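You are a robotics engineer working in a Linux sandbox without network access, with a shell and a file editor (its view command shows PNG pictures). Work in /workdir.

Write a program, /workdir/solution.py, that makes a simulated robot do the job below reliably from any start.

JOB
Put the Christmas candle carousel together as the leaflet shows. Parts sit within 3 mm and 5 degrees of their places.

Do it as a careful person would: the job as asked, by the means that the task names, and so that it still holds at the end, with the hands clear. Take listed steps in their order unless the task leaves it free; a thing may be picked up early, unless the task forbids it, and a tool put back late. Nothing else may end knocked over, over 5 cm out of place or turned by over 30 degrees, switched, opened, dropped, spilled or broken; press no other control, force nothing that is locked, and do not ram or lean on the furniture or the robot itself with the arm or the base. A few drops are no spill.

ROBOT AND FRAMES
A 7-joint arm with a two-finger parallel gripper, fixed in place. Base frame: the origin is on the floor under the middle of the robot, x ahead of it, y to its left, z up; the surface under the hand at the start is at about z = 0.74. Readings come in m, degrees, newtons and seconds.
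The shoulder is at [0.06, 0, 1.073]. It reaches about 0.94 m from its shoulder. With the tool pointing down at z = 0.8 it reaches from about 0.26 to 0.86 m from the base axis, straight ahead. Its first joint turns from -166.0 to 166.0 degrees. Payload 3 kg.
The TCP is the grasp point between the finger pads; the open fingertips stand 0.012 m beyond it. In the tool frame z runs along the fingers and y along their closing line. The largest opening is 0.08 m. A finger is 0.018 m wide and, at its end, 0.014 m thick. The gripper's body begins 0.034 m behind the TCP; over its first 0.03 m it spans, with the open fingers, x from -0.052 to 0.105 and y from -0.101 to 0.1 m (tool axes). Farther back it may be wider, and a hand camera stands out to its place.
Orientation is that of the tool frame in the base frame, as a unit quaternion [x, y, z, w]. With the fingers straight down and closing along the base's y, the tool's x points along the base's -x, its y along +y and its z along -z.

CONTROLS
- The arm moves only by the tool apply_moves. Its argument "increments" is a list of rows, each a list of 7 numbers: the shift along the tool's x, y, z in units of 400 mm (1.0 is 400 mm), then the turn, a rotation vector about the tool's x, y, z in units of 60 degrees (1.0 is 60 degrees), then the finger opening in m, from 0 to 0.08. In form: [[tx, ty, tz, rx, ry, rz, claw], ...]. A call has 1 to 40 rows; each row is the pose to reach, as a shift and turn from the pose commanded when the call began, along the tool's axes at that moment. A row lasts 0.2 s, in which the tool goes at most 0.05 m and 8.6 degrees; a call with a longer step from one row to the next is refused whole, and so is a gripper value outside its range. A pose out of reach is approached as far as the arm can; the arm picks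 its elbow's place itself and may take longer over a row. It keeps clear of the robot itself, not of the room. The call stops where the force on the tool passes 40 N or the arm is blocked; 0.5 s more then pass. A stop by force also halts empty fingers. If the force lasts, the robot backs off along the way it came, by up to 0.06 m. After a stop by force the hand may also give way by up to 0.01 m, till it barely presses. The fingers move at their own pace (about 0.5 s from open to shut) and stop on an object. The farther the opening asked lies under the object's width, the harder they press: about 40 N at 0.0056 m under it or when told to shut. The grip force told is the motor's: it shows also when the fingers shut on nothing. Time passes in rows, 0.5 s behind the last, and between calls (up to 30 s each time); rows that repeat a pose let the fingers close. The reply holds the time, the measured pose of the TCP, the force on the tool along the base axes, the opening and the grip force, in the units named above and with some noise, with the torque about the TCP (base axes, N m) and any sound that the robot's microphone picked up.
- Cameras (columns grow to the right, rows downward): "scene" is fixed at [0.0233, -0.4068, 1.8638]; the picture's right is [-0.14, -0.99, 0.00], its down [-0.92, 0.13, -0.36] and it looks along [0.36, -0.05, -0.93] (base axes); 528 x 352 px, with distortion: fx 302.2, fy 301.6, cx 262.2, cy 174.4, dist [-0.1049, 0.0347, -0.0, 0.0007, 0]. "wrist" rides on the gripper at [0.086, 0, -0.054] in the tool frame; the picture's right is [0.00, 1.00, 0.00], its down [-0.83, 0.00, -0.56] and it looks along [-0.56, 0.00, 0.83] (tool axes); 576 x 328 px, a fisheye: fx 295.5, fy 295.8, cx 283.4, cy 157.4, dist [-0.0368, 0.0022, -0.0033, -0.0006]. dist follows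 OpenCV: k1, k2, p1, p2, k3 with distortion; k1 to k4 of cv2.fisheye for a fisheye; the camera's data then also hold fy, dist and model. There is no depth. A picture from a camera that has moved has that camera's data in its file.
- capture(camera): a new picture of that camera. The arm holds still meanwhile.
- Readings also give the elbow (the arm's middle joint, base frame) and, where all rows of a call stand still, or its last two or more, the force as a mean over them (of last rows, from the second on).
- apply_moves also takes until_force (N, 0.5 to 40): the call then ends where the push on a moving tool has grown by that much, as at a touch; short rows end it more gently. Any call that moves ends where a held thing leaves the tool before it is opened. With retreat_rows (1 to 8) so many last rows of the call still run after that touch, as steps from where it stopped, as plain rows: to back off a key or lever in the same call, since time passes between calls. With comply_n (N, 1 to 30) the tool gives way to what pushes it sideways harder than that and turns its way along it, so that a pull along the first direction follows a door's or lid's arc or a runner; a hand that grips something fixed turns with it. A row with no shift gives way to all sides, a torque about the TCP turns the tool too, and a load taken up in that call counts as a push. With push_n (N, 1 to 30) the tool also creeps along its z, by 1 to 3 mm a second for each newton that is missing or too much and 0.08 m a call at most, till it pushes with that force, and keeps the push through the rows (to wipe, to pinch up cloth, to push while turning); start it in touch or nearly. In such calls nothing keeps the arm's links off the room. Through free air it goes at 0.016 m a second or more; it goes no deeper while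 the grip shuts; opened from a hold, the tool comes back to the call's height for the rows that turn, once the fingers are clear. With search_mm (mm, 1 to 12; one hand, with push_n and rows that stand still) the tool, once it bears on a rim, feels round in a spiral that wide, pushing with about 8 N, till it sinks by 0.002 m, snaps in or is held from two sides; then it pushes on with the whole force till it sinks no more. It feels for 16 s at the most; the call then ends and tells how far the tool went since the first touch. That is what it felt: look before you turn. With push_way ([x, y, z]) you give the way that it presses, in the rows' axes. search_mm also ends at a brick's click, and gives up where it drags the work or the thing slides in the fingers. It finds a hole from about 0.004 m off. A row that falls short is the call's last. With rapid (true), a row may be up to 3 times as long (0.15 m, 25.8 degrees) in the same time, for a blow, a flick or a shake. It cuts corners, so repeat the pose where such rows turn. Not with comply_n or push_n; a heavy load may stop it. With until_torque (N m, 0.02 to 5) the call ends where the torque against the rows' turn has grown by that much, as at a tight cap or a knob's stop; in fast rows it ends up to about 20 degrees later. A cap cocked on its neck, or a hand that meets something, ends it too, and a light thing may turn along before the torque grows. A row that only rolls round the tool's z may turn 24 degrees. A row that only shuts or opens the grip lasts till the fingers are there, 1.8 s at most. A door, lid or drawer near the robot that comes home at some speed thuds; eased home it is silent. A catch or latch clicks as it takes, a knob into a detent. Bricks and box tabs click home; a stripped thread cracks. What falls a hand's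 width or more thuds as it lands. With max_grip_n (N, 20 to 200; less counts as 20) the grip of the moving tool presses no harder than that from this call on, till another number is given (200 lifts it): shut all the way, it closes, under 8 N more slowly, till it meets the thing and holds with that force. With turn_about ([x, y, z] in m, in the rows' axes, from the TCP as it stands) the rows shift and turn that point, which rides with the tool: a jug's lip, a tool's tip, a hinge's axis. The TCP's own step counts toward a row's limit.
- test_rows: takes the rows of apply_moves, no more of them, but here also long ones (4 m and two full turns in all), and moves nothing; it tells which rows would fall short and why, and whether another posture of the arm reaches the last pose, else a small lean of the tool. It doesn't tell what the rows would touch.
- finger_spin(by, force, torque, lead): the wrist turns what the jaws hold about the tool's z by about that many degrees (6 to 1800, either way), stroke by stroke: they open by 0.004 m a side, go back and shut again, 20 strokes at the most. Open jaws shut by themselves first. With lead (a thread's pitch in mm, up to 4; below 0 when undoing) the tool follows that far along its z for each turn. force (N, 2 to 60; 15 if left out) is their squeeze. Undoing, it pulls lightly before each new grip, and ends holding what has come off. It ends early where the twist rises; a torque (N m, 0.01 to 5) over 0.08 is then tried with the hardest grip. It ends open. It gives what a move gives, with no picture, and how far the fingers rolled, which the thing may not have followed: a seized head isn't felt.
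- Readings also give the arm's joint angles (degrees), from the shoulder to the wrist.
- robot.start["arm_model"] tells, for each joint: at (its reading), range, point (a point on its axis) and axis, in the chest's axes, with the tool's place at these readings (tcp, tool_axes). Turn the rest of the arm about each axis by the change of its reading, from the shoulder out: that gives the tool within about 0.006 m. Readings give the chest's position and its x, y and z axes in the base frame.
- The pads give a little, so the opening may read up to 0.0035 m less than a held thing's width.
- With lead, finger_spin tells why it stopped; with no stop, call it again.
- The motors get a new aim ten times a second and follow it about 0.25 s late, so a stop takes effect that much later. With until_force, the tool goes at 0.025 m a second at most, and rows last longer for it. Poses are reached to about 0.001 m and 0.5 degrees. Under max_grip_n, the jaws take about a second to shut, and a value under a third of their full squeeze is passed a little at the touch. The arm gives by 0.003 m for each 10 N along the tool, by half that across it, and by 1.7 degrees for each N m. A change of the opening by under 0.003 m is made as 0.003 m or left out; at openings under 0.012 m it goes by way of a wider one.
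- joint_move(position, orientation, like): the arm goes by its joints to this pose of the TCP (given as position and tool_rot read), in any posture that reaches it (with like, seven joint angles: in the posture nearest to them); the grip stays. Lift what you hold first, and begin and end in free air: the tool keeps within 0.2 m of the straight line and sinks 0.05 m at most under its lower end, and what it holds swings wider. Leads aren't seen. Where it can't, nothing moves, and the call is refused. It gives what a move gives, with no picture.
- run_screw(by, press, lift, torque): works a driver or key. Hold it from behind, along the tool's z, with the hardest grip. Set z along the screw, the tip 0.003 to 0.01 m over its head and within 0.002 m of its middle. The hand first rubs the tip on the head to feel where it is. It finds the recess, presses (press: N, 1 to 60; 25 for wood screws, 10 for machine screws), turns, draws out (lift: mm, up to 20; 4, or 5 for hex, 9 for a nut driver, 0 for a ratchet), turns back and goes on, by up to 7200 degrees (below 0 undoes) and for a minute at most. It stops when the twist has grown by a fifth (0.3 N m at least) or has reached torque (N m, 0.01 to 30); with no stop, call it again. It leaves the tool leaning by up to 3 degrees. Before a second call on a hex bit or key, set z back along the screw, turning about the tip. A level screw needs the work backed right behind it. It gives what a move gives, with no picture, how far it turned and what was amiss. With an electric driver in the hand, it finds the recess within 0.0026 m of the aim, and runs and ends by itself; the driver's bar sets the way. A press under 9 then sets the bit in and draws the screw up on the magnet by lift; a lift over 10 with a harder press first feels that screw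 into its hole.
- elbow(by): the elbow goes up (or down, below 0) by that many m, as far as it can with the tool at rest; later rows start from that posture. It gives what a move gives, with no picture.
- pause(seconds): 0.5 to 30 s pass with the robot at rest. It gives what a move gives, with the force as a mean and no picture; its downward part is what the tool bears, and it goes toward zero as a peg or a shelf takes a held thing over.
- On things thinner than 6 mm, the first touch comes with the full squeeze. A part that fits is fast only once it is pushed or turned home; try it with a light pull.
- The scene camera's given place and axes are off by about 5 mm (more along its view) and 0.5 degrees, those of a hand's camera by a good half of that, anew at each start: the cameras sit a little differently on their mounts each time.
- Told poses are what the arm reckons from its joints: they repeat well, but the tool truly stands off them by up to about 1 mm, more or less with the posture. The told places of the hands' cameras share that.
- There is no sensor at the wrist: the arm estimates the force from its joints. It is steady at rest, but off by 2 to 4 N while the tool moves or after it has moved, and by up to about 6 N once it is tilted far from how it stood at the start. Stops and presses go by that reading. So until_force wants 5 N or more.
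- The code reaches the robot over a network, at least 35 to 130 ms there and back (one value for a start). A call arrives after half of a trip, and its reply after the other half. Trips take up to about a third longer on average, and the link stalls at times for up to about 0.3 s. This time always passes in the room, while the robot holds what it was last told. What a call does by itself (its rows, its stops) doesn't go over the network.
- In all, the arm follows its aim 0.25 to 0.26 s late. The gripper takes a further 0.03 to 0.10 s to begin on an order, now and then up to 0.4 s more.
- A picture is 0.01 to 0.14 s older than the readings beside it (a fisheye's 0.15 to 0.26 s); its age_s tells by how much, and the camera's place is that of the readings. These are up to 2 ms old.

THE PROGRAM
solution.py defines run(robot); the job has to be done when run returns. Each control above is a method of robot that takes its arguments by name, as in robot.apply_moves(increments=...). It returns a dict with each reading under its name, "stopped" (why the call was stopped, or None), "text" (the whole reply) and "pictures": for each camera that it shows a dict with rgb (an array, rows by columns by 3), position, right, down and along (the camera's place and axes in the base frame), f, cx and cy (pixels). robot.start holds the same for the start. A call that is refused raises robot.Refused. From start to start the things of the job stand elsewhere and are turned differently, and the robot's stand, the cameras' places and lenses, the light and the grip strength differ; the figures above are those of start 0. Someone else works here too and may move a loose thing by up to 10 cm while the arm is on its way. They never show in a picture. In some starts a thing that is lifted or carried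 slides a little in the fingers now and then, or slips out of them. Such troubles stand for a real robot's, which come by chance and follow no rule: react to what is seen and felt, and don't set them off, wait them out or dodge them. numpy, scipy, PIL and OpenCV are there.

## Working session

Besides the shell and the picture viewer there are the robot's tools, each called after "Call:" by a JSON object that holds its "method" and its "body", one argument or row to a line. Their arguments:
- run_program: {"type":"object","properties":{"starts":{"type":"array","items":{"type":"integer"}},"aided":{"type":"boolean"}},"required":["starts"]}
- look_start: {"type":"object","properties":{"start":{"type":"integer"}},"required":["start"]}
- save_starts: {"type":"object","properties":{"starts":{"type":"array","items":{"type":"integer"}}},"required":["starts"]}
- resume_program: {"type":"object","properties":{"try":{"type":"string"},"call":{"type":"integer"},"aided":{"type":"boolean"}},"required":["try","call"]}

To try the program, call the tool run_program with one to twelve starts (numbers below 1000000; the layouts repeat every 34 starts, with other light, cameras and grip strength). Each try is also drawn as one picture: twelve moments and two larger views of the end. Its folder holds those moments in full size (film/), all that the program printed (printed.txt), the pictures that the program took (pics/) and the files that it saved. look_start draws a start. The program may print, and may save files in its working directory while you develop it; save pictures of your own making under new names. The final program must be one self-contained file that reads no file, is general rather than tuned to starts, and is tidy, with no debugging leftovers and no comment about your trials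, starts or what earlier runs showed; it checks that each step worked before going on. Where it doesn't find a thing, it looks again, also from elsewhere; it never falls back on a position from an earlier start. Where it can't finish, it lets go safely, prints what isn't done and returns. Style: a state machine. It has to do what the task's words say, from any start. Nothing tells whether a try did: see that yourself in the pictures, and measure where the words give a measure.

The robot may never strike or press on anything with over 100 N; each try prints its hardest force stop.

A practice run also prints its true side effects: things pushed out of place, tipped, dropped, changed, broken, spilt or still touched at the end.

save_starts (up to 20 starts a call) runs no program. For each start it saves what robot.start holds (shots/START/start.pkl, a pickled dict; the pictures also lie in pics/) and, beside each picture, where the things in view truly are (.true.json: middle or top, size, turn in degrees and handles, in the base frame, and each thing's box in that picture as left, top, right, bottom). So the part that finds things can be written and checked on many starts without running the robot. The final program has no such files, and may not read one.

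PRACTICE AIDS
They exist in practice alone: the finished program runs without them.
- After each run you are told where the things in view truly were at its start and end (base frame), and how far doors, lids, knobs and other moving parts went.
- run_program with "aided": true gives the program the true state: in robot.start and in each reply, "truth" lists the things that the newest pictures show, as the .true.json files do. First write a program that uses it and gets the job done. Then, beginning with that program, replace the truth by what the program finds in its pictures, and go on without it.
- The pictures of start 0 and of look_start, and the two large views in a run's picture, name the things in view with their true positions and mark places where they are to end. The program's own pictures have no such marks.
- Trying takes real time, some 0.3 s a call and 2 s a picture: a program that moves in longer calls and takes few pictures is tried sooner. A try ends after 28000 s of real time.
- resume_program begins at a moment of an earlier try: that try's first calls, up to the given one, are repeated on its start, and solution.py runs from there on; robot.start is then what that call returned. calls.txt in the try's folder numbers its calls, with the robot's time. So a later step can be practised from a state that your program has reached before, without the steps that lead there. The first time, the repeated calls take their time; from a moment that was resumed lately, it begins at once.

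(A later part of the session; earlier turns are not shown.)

```bash
cd /workdir && ls tmp/w_*.txt | sed 's/.*w_//;s/.txt//' | sort -n | tr '\n' ' '; ls tmp/world11_* | tr '\n' ' '; for s in 34 36 40 41 44 45 46 47 48 49 50 62; do echo "24 $s" > tmp/w_$((s%34)).txt; done; export OMP_NUM_THREADS=1 OPENBLAS_NUM_THREADS=1; (nohup python3 tmp/t7.py $(seq 0 2 33) > tmp/t7a.txt 2>&1 &); (nohup python3 tmp/t7.py $(seq 1 2 33) > tmp/t7b.txt 2>&1 &); cat src/a_head.py src/b_shape.py src/c_parts.py; cat build.py
```

```text
0 1 2 3 4 5 6 7 8 9 10 11 12 13 14 15 16 17 18 19 20 21 25 28 33 tmp/world11_0.pkl tmp/world11_1.pkl tmp/world11_15.pkl tmp/world11_2.pkl tmp/world11_25.pkl tmp/world11_3.pkl tmp/world11_5.pkl tmp/world11_8.pkl """Builds the Christmas candle carousel in the order of its leaflet."""
import functools
import itertools
from collections import namedtuple
from dataclasses import dataclass

import cv2
import numpy as np
from numpy.linalg import inv as inverse
from scipy.spatial import KDTree
from scipy.spatial.transform import Rotation

MM = 0.001
X, Y, Z = np.eye(3)
TABLE = 0.74


# ---------------------------------------------------------------- poses (4 x 4 matrices)

def unit(v):
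    v = np.asarray(v, float)
    return v / (np.linalg.norm(v, axis=-1, keepdims=True) + 1e-12)


def spin(vector):
    return Rotation.from_rotvec(vector).as_matrix()


def turn(axis, degrees):
    return spin(unit(axis) * np.radians(degrees))


def spin_of(matrix):
    return Rotation.from_matrix(matrix[:3, :3]).as_rotvec()


def pose(position=(0, 0, 0), axes=np.eye(3)):
    result = np.eye(4)
    result[:3, :3], result[:3, 3] = axes, position
    return result


def place(frame, points):
    return np.asarray(points, float) @ frame[:3, :3].T + frame[:3, 3]


def local(frame, points):
    return (np.asarray(points, float) - frame[:3, 3]) @ frame[:3, :3]


def shifted(frame, shift):
    return pose(frame[:3, 3] + shift, frame[:3, :3])


def turned_about(frame, point, axes):
    return pose(point + axes @ (frame[:3, 3] - point), axes @ frame[:3, :3])


def twist(vector):
    return pose(vector[:3], spin(vector[3:]))


def between(first, second, share):
    return pose(first[:3, 3] + share * (second[:3, 3] - first[:3, 3]),
                first[:3, :3] @ spin(share * spin_of(inverse(first) @ second)))


def apart(first, second):
    """Distance in m and angle in degrees between two poses."""
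    step = inverse(first) @ second
    return np.linalg.norm(step[:3, 3]), np.degrees(np.linalg.norm(spin_of(step)))


def heading(vector):
    return np.degrees(np.arctan2(vector[1], vector[0]))


def toward(degrees):
    return np.array([np.cos(np.radians(degrees)), np.sin(np.radians(degrees)), 0.0])


def wrap(degrees, period=360.0):
    return (degrees + period / 2) % period - period / 2


def angle(first, second):
    return np.degrees(np.arccos(np.clip(unit(first) @ unit(second), -1, 1)))


def swing(first, second):
    """The shortest rotation that takes one direction to another."""
    axis = np.cross(first, second)
    if np.linalg.norm(axis) < 1e-9:
        axis = np.cross(first, (0.3, 0.5, 0.8))
    return turn(axis, angle(first, second))


# ---------------------------------------------------------------- shapes

GREEN, WOOD, BROWN, RED, BLUE, WHITE, BLACK, BRASS, HOLE, STEEL, TOP, OTHER, HAND = range(13)
FIRM = (1e-4,) * 6
SLACK_UNITS = np.repeat([MM, np.radians(1)], 3)


class Shape:
    """A union of upright cone sections and convex prisms. Sizes are given in mm."""

    def __init__(self, spacing=1.2):
        self.spacing = spacing * MM
        self.cones = np.zeros((0, 7))
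        self.prisms = []
        self.points = np.zeros((0, 3))
        self.tangents = np.zeros((0, 3))

    def _shares(self, length, least=1):
        count = max(least, int(length / self.spacing + 0.437))
        return (np.arange(count)[:, None] + 0.5) / count

    def _edge(self, points, tangents):
        self.points = np.vstack([self.points, points])
        self.tangents = np.vstack([self.tangents, np.broadcast_to(tangents, points.shape)])

    def lathe(self, colour, profile, at=(0, 0)):
        """Adds a turned piece with a profile of (radius, height) pairs."""
        profile, (x, y) = np.array(profile, float) * MM, np.array(at[:2], float) * MM
        for (r0, z0), (r1, z1) in zip(profile, profile[1:]):
            if z1 > z0:
                self.cones = np.vstack([self.cones, [x, y, z0, z1, r0, r1, colour]])
        for radius, z in profile:
            a = 2 * np.pi * self._shares(2 * np.pi * min(radius, 0.04), 6)
            self._edge(np.hstack([x + radius * np.cos(a), y + radius * np.sin(a), z + 0 * a]),
                       np.hstack([-np.sin(a), np.cos(a), 0 * a]))
        return self

    def prism(self, colour, outline, low, high, frame=np.eye(4)):
        """Adds a prism over a convex, anticlockwise outline."""
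        flat = np.column_stack([np.array(outline, float), np.zeros(len(outline))]) * MM
        bottom, top = place(frame, flat + low * MM * Z), place(frame, flat + high * MM * Z)
        up = frame[:3, 2]
        normals = np.vstack([unit(np.cross(np.roll(top, -1, 0) - top, up)), up, -up])
        self.prisms.append((normals, np.sum(normals * np.vstack([top, top[0], bottom[0]]), 1), colour))
        for starts, ends in ((bottom, np.roll(bottom, -1, 0)), (top, np.roll(top, -1, 0)), (bottom, top)):
            for a, b in zip(starts, ends):
                self._edge(a + self._shares(np.linalg.norm(b - a)) * (b - a), unit(b - a))
        return self

    def box(self, colour, xs, ys, zs, frame=np.eye(4)):
        return self.prism(colour, [(xs[0], ys[0]), (xs[1], ys[0]), (xs[1], ys[1]), (xs[0], ys[1])], *zs, frame)

    def done(self):
        self.low, self.high = self.points.min(0), self.points.max(0)
        self.centre = (self.low + self.high) / 2
        self.radius = np.linalg.norm(self.points - self.centre, axis=1).max() + self.spacing
        return self

    def outline(self, eye):
        """Points and tangents of all edges, and of the cones' flanks as seen from the eye."""
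        points, tangents = [self.points], [self.tangents]
        for x, y, z0, z1, r0, r1, _ in self.cones:
            reach = (r0 + (r1 - r0) * (eye[2] - z0) / (z1 - z0)) / (np.hypot(eye[0] - x, eye[1] - y) + 1e-9)
            for side in (-1, 1):
                a = np.arctan2(eye[1] - y, eye[0] - x) + side * np.arccos(min(1, max(-1, reach)))
                start = np.array([x + r0 * np.cos(a), y + r0 * np.sin(a), z0])
                step = np.array([(r1 - r0) * np.cos(a), (r1 - r0) * np.sin(a), z1 - z0])
                length = np.hypot(r1 - r0, z1 - z0)
                points.append(start + self._shares(length) * step)
                tangents.append(np.broadcast_to(step / length, points[-1].shape))
        return np.vstack(points), np.vstack(tangents)

    def cast(self, eye, rays):
        """Distance to the first hit along each ray, and the colour there."""
        depths, colours = [], []
        if len(self.cones):
            x, y, z0, z1, r0, r1, colour = self.cones.T[:, :, None]
            dx, dy, dz = rays.T + 1e-12
            slope = (r1 - r0) / (z1 - z0)
            ex, ey, er = eye[0] - x, eye[1] - y, r0 + slope * (eye[2] - z0)
            a = dx * dx + dy * dy - (slope * dz) ** 2
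            b = ex * dx + ey * dy - er * slope * dz
            square = b * b - a * (ex * ex + ey * ey - er * er)
            root = np.sqrt(np.maximum(square, 0))
            enter, leave = (-b - root) / a, (-b + root) / a
            widening = slope * dz > 0
            enter = np.where((a < 0) & ~widening, -np.inf, enter)
            leave = np.where((a < 0) & widening, np.inf, leave)
            t0, t1 = (z0 - eye[2]) / dz, (z1 - eye[2]) / dz
            enter, leave = np.maximum(enter, np.minimum(t0, t1)), np.minimum(leave, np.maximum(t0, t1))
            depths.extend(np.where((square > 0) & (enter < leave) & (enter > 0), enter, np.inf))
            colours.extend(colour[:, 0])
        for normals, offsets, colour in self.prisms:
            speed = normals @ rays.T + 1e-12
            t = (offsets - normals @ eye)[:, None] / speed
            enter, leave = np.where(speed < 0, t, -np.inf).max(0), np.where(speed > 0, t, np.inf).min(0)
            depths.append(np.where((enter < leave) & (enter > 0), enter, np.inf))
            colours.append(colour)
        depths = np.array(depths)
        return depths.min(0), np.array(colours, int)[depths.argmin(0)]

    def distance(self, points):
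        """A lower bound on each point's distance from the shape (negative inside), and the nearest colour."""
        x, y, z0, z1, r0, r1, colour = self.cones.T[:, :, None]
        share = np.clip((points[:, 2] - z0) / (z1 - z0), 0, 1)
        side = np.hypot(points[:, 0] - x, points[:, 1] - y) - r0 - (r1 - r0) * share
        end = np.maximum(z0 - points[:, 2], points[:, 2] - z1)
        gaps, colours = list(np.where((side > 0) & (end > 0), np.hypot(side, end), np.maximum(side, end))), list(colour[:, 0])
        for normals, offsets, colour in self.prisms:
            gaps.append((normals @ points.T - offsets[:, None]).max(0))
            colours.append(colour)
        return np.min(gaps, 0), np.array(colours, int)[np.argmin(gaps, 0)]


class Body:
    """A shape at a pose. It may be off by `slack`: mm along and degrees about the axes of `anchor`."""

    def __init__(self, name, shape, frame, slack=FIRM):
        self.name, self.shape = name, shape
        self.expect(frame, slack)

    def expect(self, frame, slack, anchor=None):
        self.pose, self.slack = frame, slack
        self.anchor = inverse(frame) @ (pose(self.centre) if anchor is None else anchor)

    def nudged(self, frame, move):
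        """That pose of the body after a move of its anchor."""
        return frame @ self.anchor @ move @ inverse(self.anchor)

    @property
    def position(self):
        return self.pose[:3, 3]

    @property
    def centre(self):
        return place(self.pose, self.shape.centre)


def cast(bodies, eye, rays):
    """Depth, colour and index of the body that each ray meets first."""
    depth, colour, index = np.full(len(rays), np.inf), np.full(len(rays), GREEN), np.full(len(rays), -1)
    for number, body in enumerate(bodies):
        offset = body.centre - eye
        along = rays @ offset
        near = np.flatnonzero((offset @ offset - along ** 2 < body.shape.radius ** 2) & (along > -body.shape.radius))
        if len(near):
            hit, paint = body.shape.cast(local(body.pose, eye), rays[near] @ body.pose[:3, :3])
            first = hit < depth[near]
            depth[near[first]], colour[near[first]], index[near[first]] = hit[first], paint[first], number
    return depth, colour, index


# ---------------------------------------------------------------- the kit and the hand

def ring(radius, count, first=0.0, height=0.0):
    """Frames spread round a circle, each with its x axis pointing outward; sizes in mm."""
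    return [pose((radius * toward(a) + height * Z) * MM, turn(Z, a)) for a in first + np.arange(count) * 360 / count]


def base_shape():
    shape = Shape().lathe(BROWN, [(95.4, 0), (101.7, 3.9), (101.7, 12.2), (100.7, 14), (97.8, 18)])
    shape.lathe(BRASS, [(11.9, 18), (11.9, 22)]).lathe(STEEL, [(3, 22), (3, 74.2)])
    for a in range(0, 360, 90):
        shape.lathe(WOOD, [(3.9, 18), (3.9, 32.6), (3.2, 33.6)], 62 * toward(a))
        shape.lathe(BRASS, [(13.8, 18), (13.8, 20.2), (10.45, 20.2), (10.45, 32.8)], 83 * toward(a + 45))
        shape.lathe(HOLE, [(7.4, 32.8), (7.4, 32.85)], 83 * toward(a + 45))
    return shape.done()


def turntable_shape():
    shape = Shape().lathe(WOOD, [(44.6, 0), (44.6, 6), (8, 6), (8, 133.7), (3.85, 133.7), (3.85, 148), (3, 149)])
    for a in range(0, 360, 120):
        shape.lathe(BROWN, [(2.8, 6), (2.8, 15.4)], 30 * toward(a))
    return shape.done()


def snowman_shape():
    shape = Shape().lathe(WHITE, [(12, 0), (12, 18), (5.9, 26), (8.7, 35), (5.2, 42)])
    return shape.lathe(BLACK, [(9, 42), (9, 44), (5.8, 44), (5.8, 53)]).done()


def singer_shape():
    shape = Shape().lathe(BLUE, [(12, 0), (12, 12), (7, 34), (3.3, 36)]).lathe(OTHER, [(3.3, 36), (6.6, 42), (6.4, 46)])
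    return shape.lathe(BLUE, [(8, 46), (8, 48), (1, 59)]).done()


def post_shape():
    return Shape().lathe(WOOD, [(9.8, 0), (9.8, 19), (6.6, 23), (8.8, 31), (7, 42), (7, 86), (8.6, 94), (5.5, 100),
                                (8.9, 101.2), (8.9, 105.2), (3.9, 105.2), (3.9, 118), (3.1, 119)]).done()


def candle_shape():
    return Shape().lathe(RED, [(5.7, 0), (6.9, 1.5), (6.9, 65.6), (2.7, 72)]).done()


def cross_shape():
    shape = Shape().lathe(BROWN, [(20, 0), (20, 9.9)]).lathe(HOLE, [(9.3, 9.9), (9.3, 9.95)])
    shape.box(BROWN, (-62, 62), (-6.5, 6.5), (0, 9.9)).box(BROWN, (-6.5, 6.5), (-62, 62), (0, 9.9))
    for a in range(0, 360, 90):
        shape.lathe(BROWN, [(12, 0), (12, 9.9)], 62 * toward(a)).lathe(HOLE, [(4.45, 9.9), (4.45, 9.95)], 62 * toward(a))
    return shape.done()


def hub_shape():
    shape = Shape().lathe(RED, [(26, 0), (26.9, 1), (26.9, 22), (26, 23)]).lathe(HOLE, [(4.1, 23), (4.1, 23.05)])
    for frame in ring(17.5, 6):
        shape.box(HOLE, (-5.1, 5.1), (-2.6, 2.6), (23, 23.05), frame)
    return shape.done()


BLADE = pose((0, 0, 6.6 * MM), turn(X, 25))


def vane_shape():
    shape = Shape().box(WOOD, (-4.8, 4.8), (-2.35, 2.35), (-16.1, 13.4)).box(WOOD, (4.8, 11.8), (-2.35, 2.35), (0, 13.4))
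    block = [(-5, 0.2), (5, 0.2), (5.8, 1), (5.8, 12.6), (5, 13.4), (-5, 13.4), (-5.8, 12.6), (-5.8, 1)]
    shape.prism(WOOD, block, 11.8, 35.1, pose(axes=np.array([Y, Z, X]).T))
    shape.box(TOP, (-4.6, 11.8), (-2.35, 2.35), (13.4, 13.45)).box(TOP, (11.8, 34.9), (-5, 5), (13.4, 13.45))
    half = [(35.1, 8.2), (82.3, 21.1), (87.1, 20.4), (97.9, 13.1), (99.8, 9)]
    return shape.prism(WOOD, [(x, -y) for x, y in half] + half[::-1], -1.15, 1.15, BLADE).done()


def vane_rack_shape():
    shape = Shape(2.5).box(BROWN, (-19.7, 29.8), (-159.7, 159.7), (0, 22.8)).box(BROWN, (-19, 39.9), (-159.7, 159.7), (0, 7.5))
    for y in np.arange(-135, 136, 54):
        shape.box(HOLE, (-5.4, 5.4), (y - 2.9, y + 2.9), (22.8, 22.85))
    return shape.done()


def post_rack_shape():
    return Shape(2.5).box(BROWN, (-99.5, 99.5), (-77, 22), (0, 6)).box(BROWN, (-99.5, 99.5), (-77, -33), (0, 18)).done()


def leaflet_shape():
    return Shape(6).prism(WHITE, [(0, 0), (300, 0), (150, 260)], -211, 211, pose(axes=turn(X, 90))).done()


def fingers_shape(opening, margin):
    """What the wrist camera sees of the hand."""
    shape = Shape(20).box(HAND, (-22, 19 + margin), (-105, 105), (-80, -34 + margin))
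    inner, outer = opening / MM / 2 - margin, opening / MM / 2 + margin
    pad = [(inner, 10 + margin), (inner, -10 - margin), (outer + 15, -10 - margin), (outer + 14, 10 + margin)]
    stem = [(inner + 7, 0), (inner + 7, -10), (inner + 17, -34), (outer + 29, -34), (outer + 26, -24), (outer + 15, 0)]
    for side, outline in itertools.product((1, -1), (pad, stem)):
        shape.prism(HAND, outline, -9.5 - margin, 9.5 + margin, pose(axes=np.array([side * Y, Z, side * X]).T))
    return shape.done()


SHAPES = {"leaflet": leaflet_shape(), "base": base_shape(), "vane rack": vane_rack_shape(), "post rack": post_rack_shape(), "turntable": turntable_shape(),
          "hub": hub_shape(), "cross": cross_shape(), "post": post_shape(), "candle": candle_shape(),
          "singer": singer_shape(), "snowman": snowman_shape(), "vane": vane_shape()}


"""python3 build.py [final | resume-state-file]"""
import sys,glob,re
src=''.join(open(f).read() for f in sorted(glob.glob('/workdir/src/[a-y]_*.py')))
arg=sys.argv[1] if len(sys.argv)>1 else None
if arg=='final':
    src=''.join(l for l in src.splitlines(True) if not re.match(r'\s*log\(',l) and '#dev' not in l)
else:
    states=re.findall(r'    def (\w+)\(self\)',src[src.index('    # ---- states'):])
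    src+=open('/workdir/rec.py').read()+open('/workdir/devtail.py').read()+f'RESUME={("/workdir/"+arg) if arg else None!r}\nSTATES={states!r}\n'+open('/workdir/devrun.py').read()
open('/workdir/solution.py','w').write(src); compile(src,'s','exec'); print(len(src.splitlines()),'lines')
```

```bash
cd /workdir && pgrep -fa t7.py | cut -c1-80; grep -h END tmp/t7a.txt tmp/t7b.txt; tail -2 tmp/t7a.txt | cut -c1-150; cat src/d_view.py src/e_fit.py
```

```text
END 0 20
END 2 20
END 4 20
END 6 20
END 8 20
END 10 20
END 12 20
END 14 20
END 1 20
END 3 20
END 5 20
END 7 20
END 9 20
END 11 20
END 13 20
END 15 20
PLAN vane [0.299 0.546 0.762] 0.05 seat [22.00 0.00 13.80] lean -0.00 roll 0.00 [66 26 1 119 2 38 20] [31 -3 0 134 0 49 -13]
PLAN vane [0.024 0.518 0.748] 2.39 seat [22.00 0.00 15.80] lean 9.99 roll 14.43 [42 30 43 135 12 16 -186] [32 -10 -0 141 9 56 -138]
# ---------------------------------------------------------------- pictures

# Mean and spread of log(red / green), log(green / blue) and log(brightness), the table cloth being zero.
PAINTS = {
    GREEN: ((0.02, 0.00, -0.2), (0.08, 0.07, 0.45)),
    WOOD: ((0.42, 0.19, 0.22), (0.06, 0.09, 0.38)),
    BROWN: ((0.71, 0.13, -0.2), (0.10, 0.11, 0.50)),
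    RED: ((1.30, -0.09, -0.4), (0.26, 0.11, 0.50)),
    BLUE: ((-0.15, -0.62, -0.6), (0.15, 0.18, 0.45)),
    WHITE: ((0.25, -0.10, 0.30), (0.05, 0.07, 0.35)),
    BLACK: ((0.23, -0.14, -0.8), (0.07, 0.07, 0.45)),
    BRASS: ((0.52, 0.66, -0.2), (0.15, 0.28, 0.65)),
    HOLE: ((0.95, 0.00, -1.3), (0.60, 0.25, 0.50)),
    STEEL: ((0.35, -0.02, -0.1), (0.15, 0.16, 0.60)),
    TOP: ((0.42, 0.19, 0.0), (0.07, 0.10, 0.5)),
    OTHER: ((0.40, 0.00, 0.0), (9.0, 9.0, 9.0)),
}
PAINT_MEAN, PAINT_SPREAD = (np.array([PAINTS[k][i] for k in sorted(PAINTS)], np.float32) for i in (0, 1))
USUAL_CLOTH = np.array([-0.26, 0.15, 4.7], np.float32)


def tones(rgb):
    log = np.log(np.maximum(rgb, 0) + 8)
    return np.stack([log[..., 0] - log[..., 1], log[..., 1] - log[..., 2],
                     np.log(np.maximum(rgb.mean(-1), 0) + 8)], -1)


def pixel_grid(low, high, step):
    return np.stack(np.meshgrid(np.arange(low[0], high[0], step), np.arange(low[1], high[1], step)), -1).reshape(-1, 2)


class View:
    """A picture with its lens and pose; for the wrist camera also the tool's pose and opening."""

    def __init__(self, picture, camera=None, tool=None, opening=0.0, margin=2.5, table=None):
        self.rgb = np.ascontiguousarray(picture["rgb"], np.float32)
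        self.size = np.array(self.rgb.shape[1::-1])
        self.focal = np.array([picture["f"], picture.get("fy", picture["f"])])
        self.middle = np.array([picture["cx"], picture["cy"]])
        self.dist = np.array(picture.get("dist", np.zeros(5)), float)
        self.fisheye = picture.get("model") == "fisheye"
        self.camera = self.told(picture) if camera is None else camera
        self.tool, self.opening, self.table = tool, opening, table
        tone = tones(cv2.blur(self.rgb, (3, 3))[::3, ::3]).reshape(-1, 3)
        cloth = tone[(tone[:, 0] < -0.1) & (tone[:, 1] > 0.02) & (tone[:, 1] - tone[:, 0] > 0.27)]
        self.cloth = np.median(cloth, 0) if len(cloth) > 200 else USUAL_CLOTH
        self.hand = [] if tool is None else [Body("hand", fingers_shape(opening, margin), tool)]

    def labels(self):
        """The colour class of each pixel; HAND where nothing of the room shows."""
        tone = tones(cv2.GaussianBlur(self.rgb, (3, 3), 0.6)) - self.cloth
        costs = [np.sum(((tone - mean) / spread) ** 2, -1) + 2 * np.log(spread).sum() for mean, spread in zip(PAINT_MEAN[:HOLE], PAINT_SPREAD)]
        labels = np.argmin(costs, 0).astype(np.uint8)
        pixels = pixel_grid((0, 0), self.size, 4) + 1.5
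        hidden = ~self.shows(pixels, 1) | (cast(self.hand, self.eye, self.rays(pixels))[2] >= 0)
        hidden = hidden.reshape(-1, (self.size[0] + 3) // 4).repeat(4, 0).repeat(4, 1)
        labels[hidden[:self.size[1], :self.size[0]]] = HAND
        labels[[0, -1]] = labels[:, [0, -1]] = HAND
        return labels

    def cells(self, pixels):
        """Rows and columns of pixels; those outside the picture fall on its rim."""
        cells = np.clip(pixels + 0.5, 0, self.size - 1).astype(int)
        return cells[..., 1], cells[..., 0]

    def cover(self, body, others=(), most=1500):
        """Pixels where the body should show, and its colours there."""
        corners = self.project(place(body.pose, body.shape.points[::7]))
        low, high = np.clip([corners.min(0) - 1, corners.max(0) + 2], 0, self.size).astype(int)
        pixels = pixel_grid(low, high, 1 + int(np.sqrt(np.prod(high - low) / most)))
        _, colour, index = cast([body, *others], self.eye, self.rays(pixels))
        return pixels[index == 0], colour[index == 0]

    @staticmethod
    def told(picture):
        axes = np.array([picture["right"], picture["down"], picture["along"]], float).T
        return pose(picture["position"], Rotation.from_matrix(axes).as_matrix())

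    @property
    def eye(self):
        return self.camera[:3, 3]

    def lens(self, points):
        """Pixels of points given in the camera's frame."""
        x, y, z, k = points[..., 0], points[..., 1], points[..., 2], self.dist
        if self.fisheye:
            r = np.hypot(x, y) + 1e-12
            a = np.minimum(np.arctan2(r, z), 1.5)
            s = a * a
            scale = a * (1 + s * (k[0] + s * (k[1] + s * (k[2] + s * k[3])))) / r
            return np.stack([x * scale, y * scale], -1) * self.focal + self.middle
        z = np.maximum(z, 0.5 * np.hypot(x, y) + 1e-9)
        x, y = x / z, y / z
        s = x * x + y * y
        scale = 1 + s * (k[0] + s * (k[1] + s * k[4]))
        return np.stack([x * scale + 2 * k[2] * x * y + k[3] * (s + 2 * x * x),
                         y * scale + k[2] * (s + 2 * y * y) + 2 * k[3] * x * y], -1) * self.focal + self.middle

    def project(self, points):
        return self.lens(local(self.camera, points))

    def rays(self, pixels):
        ideal = (pixels - self.middle) / self.focal
        for _ in range(6):
            r = np.linalg.norm(ideal, axis=-1, keepdims=True) + 1e-12
            a = r if self.fisheye else np.arctan(r)
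            rays = np.concatenate([ideal * np.sin(a) / r, np.cos(a)], -1)
            ideal = ideal + 1.08 * (pixels - self.lens(rays)) / self.focal
        return rays @ self.camera[:3, :3].T

    def on_level(self, pixels, height):
        rays = self.rays(pixels)
        return self.eye + rays * (height - self.eye[2]) / np.minimum(rays[..., 2:], -1e-3)

    def shows(self, pixels, margin=2):
        inside = np.all((pixels > margin) & (pixels < self.size - 1 - margin), -1)
        if self.fisheye:
            inside &= np.linalg.norm((pixels - self.middle) / self.focal, axis=-1) < 1.02
        return inside

    def sample(self, pixels):
        flat = np.asarray(pixels, np.float32).reshape(-1, 2)
        padded = np.vstack([flat, np.zeros((1024 - len(flat) % 1024, 2), np.float32)]).reshape(-1, 1024, 2)
        rgb = cv2.remap(self.rgb, padded, None, cv2.INTER_LINEAR, borderMode=cv2.BORDER_REPLICATE)
        return rgb.reshape(-1, 3)[:len(flat)].reshape(np.shape(pixels)[:-1] + (3,))

    def likeness(self, rgb, colour):
        """From 0 to 1: how well these pixel values suit a colour class."""
        gap = (tones(rgb) - self.cloth - PAINT_MEAN[colour]) / PAINT_SPREAD[colour]
        return 1 / (1 + (np.sum(gap * gap, -1) / 8) ** 2)


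# ---------------------------------------------------------------- fitting shapes to edges

BLUR, FACETS = 0.4, 0.3 * MM
Edges = namedtuple("Edges", "points normals outward pixels found")


def visible_edges(view, body, others):
    """Outline points of a body with one colour on one side and another on the other."""
    points, tangents = body.shape.outline(local(body.pose, view.eye))
    pixels = view.project(place(body.pose, points))
    along = view.project(place(body.pose, points + 1e-4 * tangents)) - pixels
    normals = unit(along)[:, ::-1] * (1, -1)
    depth = np.linalg.norm(place(body.pose, points) - view.eye, axis=1)
    index = np.flatnonzero(view.shows(pixels, 5) & (np.linalg.norm(along, axis=1) * depth > 3e-5 * view.focal[0]))
    ray = unit(place(body.pose, points[index]) - view.eye)
    step = view.rays(pixels[index] + normals[index]) - view.rays(pixels[index])

    def probe(bodies, offsets):
        found = cast(bodies, view.eye, unit(np.vstack([ray + offset * step for offset in offsets])))
        return (item.reshape(len(offsets), -1) for item in found)

    hit, colour, _ = probe([body], (-0.03, 0.03))
    keep = (colour[0] != colour[1]) & (np.abs(hit.min(0) - depth[index]) < 2.5 * MM)
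    index, ray, step = index[keep], ray[keep], step[keep]
    hit, colour, _ = probe({body, *others, *view.hand}, (-1.8, -0.03, 0.03, 1.8))
    colour[(colour == GREEN) & (inset(view.table, view.on_level(pixels[index], TABLE)) < 0.01)] = OTHER
    keep = (colour[0] == colour[1]) & (colour[1] != colour[2]) & (colour[2] == colour[3]) & (colour.max(0) != HAND)
    keep &= hit[1:3].min(0) > depth[index] - 2.5 * MM
    index, behind = index[keep], hit[1:3, keep] > depth[index[keep]] + 2.5 * MM
    return points[index], normals[index], 1.0 * behind[1] - behind[0], pixels[index], colour[1, keep], colour[2, keep]


def match_edges(view, body, others, reach):
    """Looks up to `reach` pixels across each expected edge for the change between its two colours."""
    points, normals, outward, pixels, before, after = visible_edges(view, body, others)
    if not len(points):
        return Edges(points, normals, outward, pixels, np.zeros(0))
    offsets = np.arange(-int(2 * reach) - 6, int(2 * reach) + 7) * 0.5
    line = pixels[:, None] + offsets[:, None] * normals[:, None]
    side = 0.7 * normals[:, None, ::-1] * (1, -1)
    profile = (view.sample(line - side) + view.sample(line + side)) / 2
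    first, second = (profile[:, :-10] + profile[:, 2:-8]) / 2, (profile[:, 8:-2] + profile[:, 10:]) / 2
    light = profile ** 2 / (2 * profile.mean((1, 2), keepdims=True) + 1)
    slope = light[:, 6:-4] + light[:, 7:-3] - light[:, 4:-6] - light[:, 3:-7]
    offsets, rows = offsets[5:-5], np.arange(len(points))
    suits = 1.0
    for rgb, own, across in ((first, before[:, None], after[:, None]), (second, after[:, None], before[:, None])):
        suits = suits * np.where(own == OTHER, 1 - 0.8 * view.likeness(rgb, across), view.likeness(rgb, own))
    strength = np.linalg.norm(slope, axis=-1)
    peak = (strength[:, 1:-1] >= strength[:, :-2]) & (strength[:, 1:-1] >= strength[:, 2:])
    score = (np.sqrt(strength) * suits * np.exp(-0.5 * (offsets / reach) ** 2))[:, 1:-1] * peak
    best = score.argmax(1) + 1
    left, top, right = (strength[rows, best + k] for k in (-1, 0, 1))
    offset = offsets[best] + np.clip(0.25 * (right - left) / (2 * top - left - right + 1e-6), -0.3, 0.3)
    found = np.clip(2.5 * suits[rows, best] - 0.25, 0, 1) * np.clip(top / 30 - 0.2, 0, 1) * peak[rows, best - 1]
    return Edges(points, normals, outward, pixels + offset[:, None] * normals, found)


def edge_terms(view, body, edges):
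    """Pixel errors across the edges, and their slopes for a twist of the body's anchor and of the camera."""
    seen = local(view.camera, place(body.pose, edges.points))
    pixels = view.lens(seen)
    error = np.sum((pixels - edges.pixels) * edges.normals, 1)
    slope = np.stack([np.sum((view.lens(seen + 1e-5 * axis) - pixels) * edges.normals, 1) for axis in (X, Y, Z)], 1) / 1e-5
    own = slope @ view.camera[:3, :3].T @ (body.pose @ body.anchor)[:3, :3]
    return error, np.hstack([own, np.cross(local(body.anchor, edges.points), own), -slope, -np.cross(seen, slope)])


def views_of(body, views, count=5):
    """The nearest views that have the body in them."""
    points = place(body.pose, body.shape.points[::23])
    near = [view for view in views if view.shows(view.project(points)).mean() > 0.35]
    return sorted(near, key=lambda view: np.linalg.norm(view.eye - body.centre))[:count]


def fit(views, bodies, others, reaches, mount_slack=FIRM, lead=0):
    """Moves the bodies, and the camera on its mount, till the edges meet those in the pictures. Gives the camera's move.

    The search begins `lead` slacks away from the expected poses."""
    starts, cameras = [body.pose for body in bodies], [view.camera for view in views]
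    slacks = np.array([body.slack for body in bodies] + [mount_slack]) * SLACK_UNITS
    stiffness, twists = slacks.ravel() ** -2, lead * slacks

    def apply():
        for body, start, vector in zip(bodies, starts, twists):
            body.pose = body.nudged(start, twist(vector))
        for view, camera in zip(views, cameras):
            view.camera = camera @ twist(twists[-1])

    apply()
    for reach in reaches:
        matches = [(number, view, match_edges(view, body, others, reach))
                   for number, body in enumerate(bodies) for view in views_of(body, views)]
        for scale in (0.5, 0.25, 0.15):
            normal, pull = np.diag(stiffness), stiffness * twists.ravel()
            for number, view, edges in matches:
                error, slopes = edge_terms(view, bodies[number], edges)
                weight = edges.found / (1 + (error / (scale * reach + 0.1)) ** 2) * 25 / (1 + len(error) / 80)
                block = np.r_[6 * number:6 * number + 6, -6:0]
                # Blur makes a whole outline look wider or narrower; that share of the error moves nothing.
                swell = weight * edges.outward
                weighted = slopes.T * weight - np.outer(slopes.T @ swell, swell) / (swell @ edges.outward + BLUR ** -2)
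                normal[np.ix_(block, block)] += weighted @ slopes
                pull[block] += weighted @ error
            twists -= np.linalg.solve(normal, pull).reshape(-1, 6)
            apply()
    return twist(twists[-1])


def evidence(views, body, others):
    """How many of the body's edge points the pictures show where they should be, and how many they should show."""
    met, expected = 0.0, 0
    for view in views_of(body, views):
        edges = match_edges(view, body, others, 2.5)
        error, _ = edge_terms(view, body, edges)
        swells = np.linspace(-FACETS, FACETS, 5)[:, None] * view.focal[0] / np.linalg.norm(view.eye - body.centre)
        met += np.max(np.exp(-0.5 * (error - swells * edges.outward) ** 2) @ edges.found)
        expected += len(error)
    return met, expected


def agreement(views, body, others):
    met, expected = evidence(views, body, others)
    return met / (expected + 6)


def refit(views, body, others, enough=0.75, tries=8):
    """Fits a body from its expected pose and, till the agreement is enough, from poses round it. Gives the best agreement."""
    expected, random = body.pose, np.random.default_rng(0)
    best, quality = expected, -1.0
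    for attempt in range(tries):
        body.pose = expected
        fit(views, [body], others, (12, 6, 3, 2) if attempt else (6, 3, 2), lead=1.2 * random.normal(size=6) * (attempt > 1))
        result = agreement(views, body, others)
        if result > quality + 0.02:
            best, quality = body.pose, result
        if attempt and quality > enough:
            break
    body.pose = best
    return quality


def likenesses(view, pixels):
    """For each pixel: how well it suits each colour class."""
    return view.likeness(view.sample(pixels)[:, None], np.minimum(np.arange(HAND + 1), OTHER))


def is_gone(views, body, others):
    """Whether the pictures show the body's place, but neither its edges nor its colours."""
    gain, count = 0.0, 0
    for view in views_of(body, views):
        rest = [other for other in (*others, *view.hand) if other is not body]
        pixels, own = view.cover(body, rest)
        behind, suits = cast(rest, view.eye, view.rays(pixels))[1], likenesses(view, pixels)
        rows = np.flatnonzero((own != behind) & (np.maximum(own, behind) < OTHER) & view.shows(pixels))
        gain, count = gain + np.sum(suits[rows, own[rows]] - 2 * suits[rows, behind[rows]]), count + len(rows)
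    return count > 40 and gain < 0 and agreement(views, body, others) < 0.4


def best_move(views, movers, others, moves):
    """Of several moves of some bodies, the first of those after which their colours suit the pictures best."""
    random, scores = np.random.default_rng(0), np.linspace(1, 0, len(moves))
    points = np.vstack([place(body.pose, body.shape.points) for body in movers])
    points = np.vstack([place(move, random.choice(points, 1 + 3000 // len(moves))) for move in moves])
    for view in views:
        pixels = view.project(points)
        pixels = pixels[view.shows(pixels)]
        rays, suits = view.rays(pixels), likenesses(view, pixels)
        depth, behind, _ = cast([body for body in (*others, *view.hand) if body not in movers], view.eye, rays)
        for number, move in enumerate(moves):
            hit, own, _ = cast(movers, local(move, view.eye), rays @ move[:3, :3])
            scores[number] += suits[np.arange(len(rays)), np.where(hit < depth, own, behind)].sum()
    return moves[scores.argmax()]
```

```bash
cd /workdir && cat src/f_find.py src/f_kit.py
```

```text
# ---------------------------------------------------------------- finding things

LEVEL, TUMBLED = (5, 5, 0.6, 0.1, 0.1, 8), (4, 4, 4, 10, 10, 8)
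# The least agreement for a thing to count as seen: in plain view, with parts on it, in the shade of others.
FOUND, LADEN, SHADED = 0.45, 0.33, 0.22
COUNTS = {name: 1 for name in SHAPES} | {"post": 4, "candle": 4, "singer": 2, "vane": 6}
PERIODS = {"leaflet": 360, "base": 90, "vane rack": 360, "post rack": 360, "turntable": 120, "hub": 60, "cross": 90, "vane": 360}

# Roll and pitch in degrees, and mm above the table, of the ways in which things are laid out, and in which they lie after a fall.
RESTS = {name: [(0, 0, 0)] for name in SHAPES} | {
    "post": [(0, 0, 6), (0, 0, 0)],
    "candle": [(0, 0, 6), (0, 0, 0)],
    "vane": [(-38, 9, 0), (0, 4, 9), (89, -11, 0), (-89, -11, 0), (172, 0, 0), (-25, -5, 8)],
}
FALLS = {
    "turntable": [(0, 106, 0), (0, 0, 22)],
    "hub": [(0, 90, 0), (180, 0, 0)],
    "post": [(0, 90.6, 0), (0, 90.6, 18), (0, 0, 18)],
    "candle": [(0, 90, 0), (0, 90, 18), (0, 0, 18)],
    "singer": [(0, 96.6, 0), (0, 96.6, 18), (0, 0, 18), (0, 0, 28)],
    "snowman": [(0, 96.8, 0), (0, 96.8, 18), (0, 0, 18), (0, 0, 28)],
}


def resting(shape, roll, pitch, height):
    axes = turn(Y, pitch) @ turn(X, roll)
    return pose((0, 0, TABLE + height * MM - (shape.points @ axes[2]).min()), axes)


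def settled(body):
    """The body's pose with the exact tilt and height of the rest that it is near."""
    frame = body.pose
    if body.name not in PERIODS and abs(frame[2, 2]) < 0.9:
        frame = frame @ pose(axes=turn(Z, heading(-frame[2, :2])))
    for rest in RESTS[body.name] + FALLS.get(body.name, []):
        exact = resting(body.shape, *rest)
        if angle(frame[2, :3], exact[2, :3]) < 5:
            frame = turned_about(frame, body.centre, swing(frame[:3, :3] @ exact[2, :3], Z))
            rise = place(exact, body.shape.centre)[2] - body.centre[2]
            if abs(rise) < 2.8 * MM:
                return shifted(frame, rise * Z)
    return frame


def choose_side(views, vane, others):
    """A vane looks much the same from both sides. Lying flat it stands on its tab if there is room; on its edge it shows the tab."""
    sides = sorted((vane.pose, vane.pose @ BLADE @ pose(axes=turn(X, 180)) @ inverse(BLADE)), key=lambda frame: -frame[2, 2])
    if sides[0][2, 2] > 0.5:
        vane.pose = sides[0] if place(sides[0], vane.shape.points)[:, 2].min() > TABLE - 7 * MM else sides[1]
    else:
        rest = [other for other in others if other is not vane]
        vane.pose = max(sides, key=lambda frame: agreement(views, Body(vane.name, vane.shape, frame), rest))


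def spread_out(points, count):
    """Indices of some points that lie far apart, beginning with the first."""
    chosen, gaps = [0], np.full(len(points), np.inf)
    while len(chosen) < min(count, len(points)):
        gaps = np.minimum(gaps, np.linalg.norm(points - points[chosen[-1]], axis=1))
        chosen.append(gaps.argmax())
    return chosen


@functools.cache
def probes(shape):
    """Points inside a shape with their colours, and points just outside it."""
    if shape is SHAPES["leaflet"]:
        rim = [(0, 0), (0, -1), (0, 1)] + [(0, y) for y in np.linspace(-0.9, 0.9, 12)] + list(itertools.product(np.linspace(0.02, 0.1, 6), (-1, 1)))
        inner, outer = (np.array([(up + gap) * turn(Y, -60)[:, 0] + y * (0.211 - gap) * Y for up, y in rim]) for gap in (0.008, -0.012))
        return inner, np.full(len(rim), WHITE), outer
    margin = 4 * MM + shape.radius / 40
    points = np.random.default_rng(0).uniform(shape.low - 2 * margin, shape.high + 2 * margin, (60000, 3))
    gaps, colours = shape.distance(points)
    inner = np.flatnonzero((gaps < -0.15 * margin) & (colours < HOLE))
    inner = inner[shape.cast(100 * Z, unit(points[inner] - 100 * Z))[1] != HOLE]
    inner = inner[np.argsort(np.linalg.norm(points[inner] - points[inner].mean(0), axis=1) + 5 * gaps[inner])]
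    chosen = list(inner[spread_out(points[inner], 36)])
    for colour in set(colours[inner]) - {colours[inner[0]]}:
        rare = inner[colours[inner] == colour]
        chosen += list(rare[spread_out(points[rare], 6)])
    outer = points[(gaps > margin) & (gaps < 1.4 * margin)]
    return points[chosen], colours[chosen], outer[spread_out(outer, 36)]


def table_top(views):
    """Corners of the part of the table cloth that the views show."""
    spots = np.insert(pixel_grid((-1.5, -1.5), (1.495, 1.495), 0.01), 2, TABLE, 1)
    green = np.any([view.labels[view.cells(view.project(spots))] == GREEN for view in views], 0)
    green = cv2.morphologyEx(green.reshape(300, 300).astype(np.uint8), cv2.MORPH_OPEN, np.ones((5, 5), np.uint8))
    _, patches = cv2.connectedComponents(cv2.dilate(green, np.ones((15, 15), np.uint8)))
    largest = np.bincount(patches.ravel(), green.ravel()).argmax()
    return cv2.boxPoints(cv2.minAreaRect(spots[((patches == largest) & (green > 0)).ravel(), :2].astype(np.float32)))


def inset(corners, points):
    """How far points lie within a rectangle, seen from above."""
    inward = unit(np.roll(corners, -1, 0) - corners)
    return (np.asarray(points)[..., :2] @ inward.T - np.sum(corners * inward, 1)).min(-1)


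class Search:
    """Finds things in a set of views by the colours that the things already known leave unexplained."""

    def __init__(self, views, known, table, rim):
        self.views, self.known, self.table = views, [], table
        self.labels = [view.labels.copy() for view in views]
        self.random = np.random.default_rng(0)
        for view, labels in zip(views, self.labels):
            pixels = pixel_grid((0, 0), view.size, 1)
            beyond = view.cells(pixels[inset(table, view.on_level(pixels, TABLE)) < rim])
            labels[beyond] = np.where(labels[beyond] == GREEN, GREEN, HAND)
        for body in known:
            self.explain(body)

    def explain(self, body):
        self.known.append(body)
        for view, labels in zip(self.views, self.labels):
            pixels, colours = view.cover(body, most=1e9)
            cells = view.cells(pixels)
            labels[cells] = HAND if body.name == "leaflet" else np.where(labels[cells] == colours, OTHER, labels[cells])

    def _seen(self, poses, points):
        world = points @ poses[:, :3, :3].transpose(0, 2, 1) + poses[:, None, :3, 3]
        return np.array([labels[view.cells(view.project(world))] for view, labels in zip(self.views, self.labels)])

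    def _inside(self, poses, points, colours):
        seen = self._seen(poses, points)
        votes = np.where((seen == colours) & (seen != OTHER), 1, np.where(seen == GREEN, -1.0, 0.2 * (seen != HAND)))
        return (votes.sum(0) / np.maximum((seen != HAND).sum(0), 1)).mean(1)

    def _score(self, shape, poses):
        points, colours, outer = probes(shape)
        seen = self._seen(poses, outer)
        clear = np.where(seen == GREEN, 1, 0.7 * ((seen != colours[0]) & (seen != HAND))).max(0).mean(1)
        return self._inside(poses, points, colours) + 0.7 * clear

    def _guesses(self, shape, rest, period):
        """Poses of one rest, at all places and turns, whose inner points show the right colours."""
        points, colours, _ = probes(shape)
        span = np.linalg.norm(((shape.points - points[0]) @ rest[:3, :3].T)[:, :2], axis=1).max()
        step = 2.5 * MM + span / 35
        first = place(rest, points[0])
        spots = np.insert(pixel_grid(self.table.min(0), self.table.max(0), step), 2, first[2], 1)
        spots = spots[inset(self.table, spots) > 0]
        seen = self._seen(np.eye(4)[None], spots)[:, 0]
        spots = spots[((seen == colours[0]).sum(0) > 0) & ((seen == GREEN).sum(0) < 0.26 * (seen != HAND).sum(0))]
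        for body in self.known:
            spots = spots[body.shape.distance(local(body.pose, spots))[0] > 0]
        count, found = 1 + int(np.radians(period) * span / (1.4 * step)), []
        for yaw in np.arange(count) * period / count:
            poses = np.tile(turned_about(rest, first, turn(Z, yaw)), (len(spots), 1, 1))
            poses[:, :3, 3] += spots - first
            for used, least in ((slice(1, 3), -0.1), (slice(3, 7), 0.1), (slice(0, 16), 0.36)):
                poses = poses[self._inside(poses, points[used], colours[used]) > least]
            found.append(poses)
        return np.concatenate(found)

    def _sharpen(self, body):
        """Climbs to the best colour score near the body's pose, then fits its edges. Gives the agreement."""
        for scale in (1, 0.8, 0.6, 0.4):
            twists = self.random.normal(size=(150, 6)) * body.slack * SLACK_UNITS * scale
            twists[:, 3:] *= min(1, 0.06 / body.shape.radius)
            moves = np.tile(np.eye(4), (len(twists), 1, 1))
            moves[:, :3, 3], moves[:, :3, :3] = twists[:, :3], spin(twists[:, 3:])
            scores = self._score(body.shape, body.nudged(body.pose, moves))
            body.pose = body.nudged(body.pose, twist(twists[np.argsort(-scores)[:8]].mean(0)))
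        fit(self.views, [body], self.known, (5, 3, 2))
        if body.name == "vane":
            choose_side(self.views, body, self.known)
            fit(self.views, [body], self.known, (3, 2))
        return agreement(self.views, body, self.known)

    def find(self, name, count, rests):
        """Up to `count` things of one kind that are not known yet."""
        shape = SHAPES[name]
        guesses = [self._guesses(shape, resting(shape, *rest), 360 if any(rest[:2]) else PERIODS.get(name, 0)) for rest in rests]
        poses, ways = np.concatenate(guesses), np.repeat(range(len(rests)), [len(guess) for guess in guesses])
        centres = poses[:, :3, :3] @ shape.centre + poses[:, :3, 3]
        scores = np.concatenate([self._score(shape, part) for part in np.array_split(poses, 1 + len(poses) // 2000)])
        found, misses = [], 0
        while len(found) < count and misses < 4 and scores.max(initial=0) > 0.8:
            gaps, top = np.linalg.norm(centres - centres[scores.argmax()], axis=1), scores.max()
            rivals = np.flatnonzero((gaps < 0.02) & (scores > top - 0.3))
            rivals = rivals[np.argsort(-scores[rivals])]
            quality, best = FOUND, None
            for index in rivals[np.sort(np.unique(ways[rivals], return_index=True)[1])]:
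                body = Body(name, shape, poses[index], TUMBLED if any(rests[ways[index]][:2]) else LEVEL)
                result = self._sharpen(body)
                if result > quality:
                    quality, best = result, body
                if quality > 0.8:
                    break
            scores[gaps < 0.012] = 0
            if best is None:
                log('   miss', name, body.centre, top)
                misses += 1
            else:
                found.append(best)
                self.explain(best)
                stale = (gaps < 2 * shape.radius) & (scores > 0.8)
                scores[stale] = self._score(shape, poses[stale])
        return found


# ---------------------------------------------------------------- the leaflet's steps and the state of the work

@dataclass(eq=False)
class Seat:
    """A part's place: its frame on the carrier, how deep the part goes on, and the angle between the turns it may have."""

    names: tuple
    carrier: str
    frame: np.ndarray
    depth: float
    period: int


STEPS = [[Seat(names, carrier, frame, depth * MM, period) for frame in frames] for names, carrier, frames, depth, period in (
    (("turntable",), "base", ring(0, 1, 0, 22), 52.2, 15),
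    (("singer", "snowman"), "turntable", ring(30, 3, 0, 6), 9.4, 15),
    (("post",), "base", ring(62, 4, 0, 18), 15.6, 15),
    (("cross",), "base", ring(0, 1, 0, 123.2), 13.8, 90),
    (("candle",), "base", ring(83, 4, 45, 18), 14.8, 15),
    (("hub",), "turntable", ring(0, 1, 30, 134.7), 14.3, 15),
    (("vane",), "hub", ring(17.5, 6, 0, 23), 16.1, 360),
)]
CUPS, ROTOR = STEPS[4], {"turntable": STEPS[1], "hub": STEPS[6]}


@functools.cache
def carousel_shape(name):
    """The room that the carousel takes once the parts of this name are on."""
    shape, frames = Shape(5), {"base": np.eye(4)}
    for seat, *_ in STEPS:
        frames[seat.names[0]] = frames[seat.carrier] @ seat.frame
        points = place(frames[seat.names[0]], SHAPES[seat.names[0]].points) / MM
        radius = np.linalg.norm(points[:, :2], axis=1).max()
        shape.lathe(WOOD, [(radius, 0), (radius, points[:, 2].max())])
        if name in seat.names:
            break
    return shape.done()


def turning(point, degrees):
    return turned_about(np.eye(4), point, turn(Z, degrees))


class Bench:
    """What is known of the table: its corners, the things on it, and which of them sit in their seats."""

    def __init__(self, table):
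        self.table, self.bodies, self.seated, self.in_hand = table, [], {}, None

    def named(self, *names):
        return [body for body in self.bodies if body.name in names]

    def loose(self, *names):
        return [body for body in self.named(*names) if body not in self.seated.values()]

    def missing(self):
        counts = {name: count - len(self.named(name)) - (name == self.in_hand) for name, count in COUNTS.items()}
        return {name: count for name, count in counts.items() if count > 0}

    def carrier(self, seat):
        return self.named(seat.carrier)[0]

    def open_seats(self):
        """The empty seats of the first step that is not done."""
        empty = ([seat for seat in step if seat not in self.seated] for step in STEPS)
        empty = ([seat for seat in step if seat not in self.seated] for n, step in enumerate(STEPS) if n not in SKIP) #dev
        return next(filter(None, empty), [])

    def stack(self, body):
        """The body and all that sits on it."""
        return [body] + [rider for seat, part in self.seated.items() if seat.carrier == body.name for rider in self.stack(part)]

    def move(self, body, motion):
        for rider in self.stack(body):
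            rider.pose = motion @ rider.pose

    def follow(self, views, body, motions):
        self.move(body, best_move(views_of(body, views, 2) or views[-1:], self.stack(body), self.bodies, motions))

    def unseat(self, body):
        riders = self.stack(body)
        self.seated = {seat: part for seat, part in self.seated.items() if part not in riders}

    def sits(self, body, seat, leeway=1.0):
        offset = inverse(self.carrier(seat).pose @ seat.frame) @ body.pose
        askew = abs(wrap(heading(offset[:3, 0]), seat.period)) if seat.period >= 90 else 0
        return np.linalg.norm(offset[:3, 3]) < 3 * MM * leeway and max(askew, angle(offset[:3, 2], Z)) < 5 * leeway

    def refit(self, views, body, expected, slack, least):
        """Fits a body near a pose and moves what sits on it along; tells whether it is there."""
        known = body.pose
        self.move(body, expected @ inverse(known))
        body.expect(expected, slack)
        quality = refit(views, body, self.bodies, min(0.62, 1.8 * least))
        fitted, body.pose = body.pose, expected
        self.move(body, (fitted if quality > least else known) @ inverse(expected))
        log("locate", body.name, (place(fitted, body.shape.centre) - place(known, body.shape.centre)) / MM, np.degrees(spin_of(fitted @ inverse(known))), quality)
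        return quality > least

    def locate(self, views, body):
        """Fits a body that should be near its known pose; tells whether it is there."""
        if body in self.seated.values():
            return self.locate_rotor(views, body)
        slack = (3, 3, 0.05 if body.name == "candle" else 1, 0.05, 0.05, 4 if body.name in PERIODS else 0.01)
        if body.pose[2, 2] < 0.996 or body.name == "vane":
            slack = (3, 3, 1.5, 4, 3, 3)
        found = self.refit(views, body, settled(body), slack, FOUND if self.stack(body) == [body] else LADEN)
        if body.name == "vane":
            choose_side(views, body, self.bodies)
        return found

    def locate_rotor(self, views, body):
        """Finds how far the turntable or the hub has turned. The turntable lies in the shade, so the base tells where it is."""
        base, period = self.named("base")[0], PERIODS[body.name] if self.stack(body) == [body] else 360
        if body.name == "turntable" and not self.locate(views, base):
            return False
        slack, least = ((1.5, 1.5, 0.7, 0.2, 0.2), LADEN) if body.name == "hub" else ((0.1, 0.1, 0.1, 0.03, 0.03), SHADED)
        centred = base.pose @ pose(local(base.pose, body.position) * Z, turn(Z, heading(base.pose[:3, :3].T @ body.pose[:3, 0])))
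        self.move(body, centred @ inverse(body.pose))
        self.follow(views, body, [turning(body.position, degrees) for degrees in sorted(range(-period // 2, period // 2, 6), key=abs)])
        guesses, best, most = [centred, body.pose][:1 + (apart(centred, body.pose)[1] > 1)], centred, 0.0
        for expected, play in itertools.product(guesses, (4, 0.7)):
            if self.refit(views, body, expected, (*slack, play), least):
                met = sum(evidence(views, rider, self.bodies)[0] for rider in self.stack(body))
                if met > 1.05 * most:
                    best, most = body.pose, met
        self.move(body, best @ inverse(body.pose))
        log("ROTOR", body.name, apart(centred, best)[1]) if apart(centred, best)[1] > 3 else 0
        return most > 0

    def confirm(self, views, seat):
        """Tells whether a part sits in its seat; if it plainly does not, it counts as loose from now on."""
        body = self.seated[seat]
        home = body.pose
        body.expect(home, (0.5, 0.5, 0.5, 0.3, 0.3, 1))
        usual = refit(views, body, self.bodies, tries=1)
        body.expect(home, (1, 1, 4, 3, 3, 3), home)
        quality = refit(views, body, self.bodies, 0.6)
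        leeway = max(1, min(np.linalg.norm(view.eye - body.centre) for view in views) / 0.15)
        astray = quality > max(0.6, usual + 0.2) and not self.sits(body, seat, leeway)
        log("confirm", body.name, (inverse(home) @ body.pose)[:3, 3] / MM, np.degrees(spin_of(inverse(home) @ body.pose)), usual, quality, astray)
        if not astray:
            body.pose = home
        if astray or usual < 0.3 and is_gone(views, body, self.bodies):
            log("UNSEAT", body.name)
            self.unseat(body)
        return seat in self.seated

    def seek_in_seats(self, views):
        """Looks for missing parts in the seats that count as empty."""
        for seat in itertools.chain(*STEPS):
            for name in seat.names:
                if name in self.missing() and seat not in self.seated and self.named(seat.carrier):
                    body = Body(name, SHAPES[name], self.carrier(seat).pose @ seat.frame, (1, 1, 3, 2, 2, 15 if name in ROTOR else 2))
                    if refit(views, body, self.bodies, 0.6) > 0.6:
                        log("INSEAT", name, body.centre)
                        self.bodies.append(body)

    def seek(self, views):
        """Looks for all that is missing: as it was laid out, then also on the table's very rim, then as it may have fallen."""
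        for rim, kinds in ((0.015, [RESTS]), (-0.01, [RESTS, FALLS])):
            search = Search(views, self.bodies, self.table, rim) if self.missing() else None
            for rests in kinds:
                for name, count in self.missing().items():
                    if name in rests:
                        self.bodies += search.find(name, count, rests[name])

    def review(self, views):
        """Follows what has moved, and seeks what is no longer where it was."""
        for base in self.named("base"):
            if views_of(base, views) and not self.locate(views, base):
                for reach in (0.125, 0.025):
                    self.follow(views, base, [pose((*shift, 0)) for shift in pixel_grid((-5, -5), (6, 6), 1) * reach / 5])
                self.follow(views, base, [turning(base.position, degrees) for degrees in range(-45, 45, 5)])
                self.locate(views, base)
        for body in self.named(*ROTOR):
            if body in self.seated.values() and views_of(body, views):
                self.locate(views, body)
        done = sum(all(seat in self.seated for seat in step) for step in STEPS[:-1])
        for seat in itertools.chain(*STEPS[max(0, done - 1):]):
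            if seat in self.seated and views_of(self.seated[seat], views):
                self.confirm(views, seat)
        for body in self.loose(*set(SHAPES) - {"base"}):
            met, expected = evidence(views, body, self.bodies)
            if met < FOUND * (expected - 30) and not self.locate(views, body) and is_gone(views, body, self.bodies):
                log("GONE", body.name, body.centre)
                self.bodies.remove(body)
        log("missing", self.missing()) if self.missing() else 0
        self.seek_in_seats(views)
        self.seek(views)
        for seat in itertools.chain(*STEPS):
            for body in self.loose(*seat.names):
                if seat not in self.seated and self.named(seat.carrier) and self.sits(body, seat):
                    self.seated[seat] = body
```

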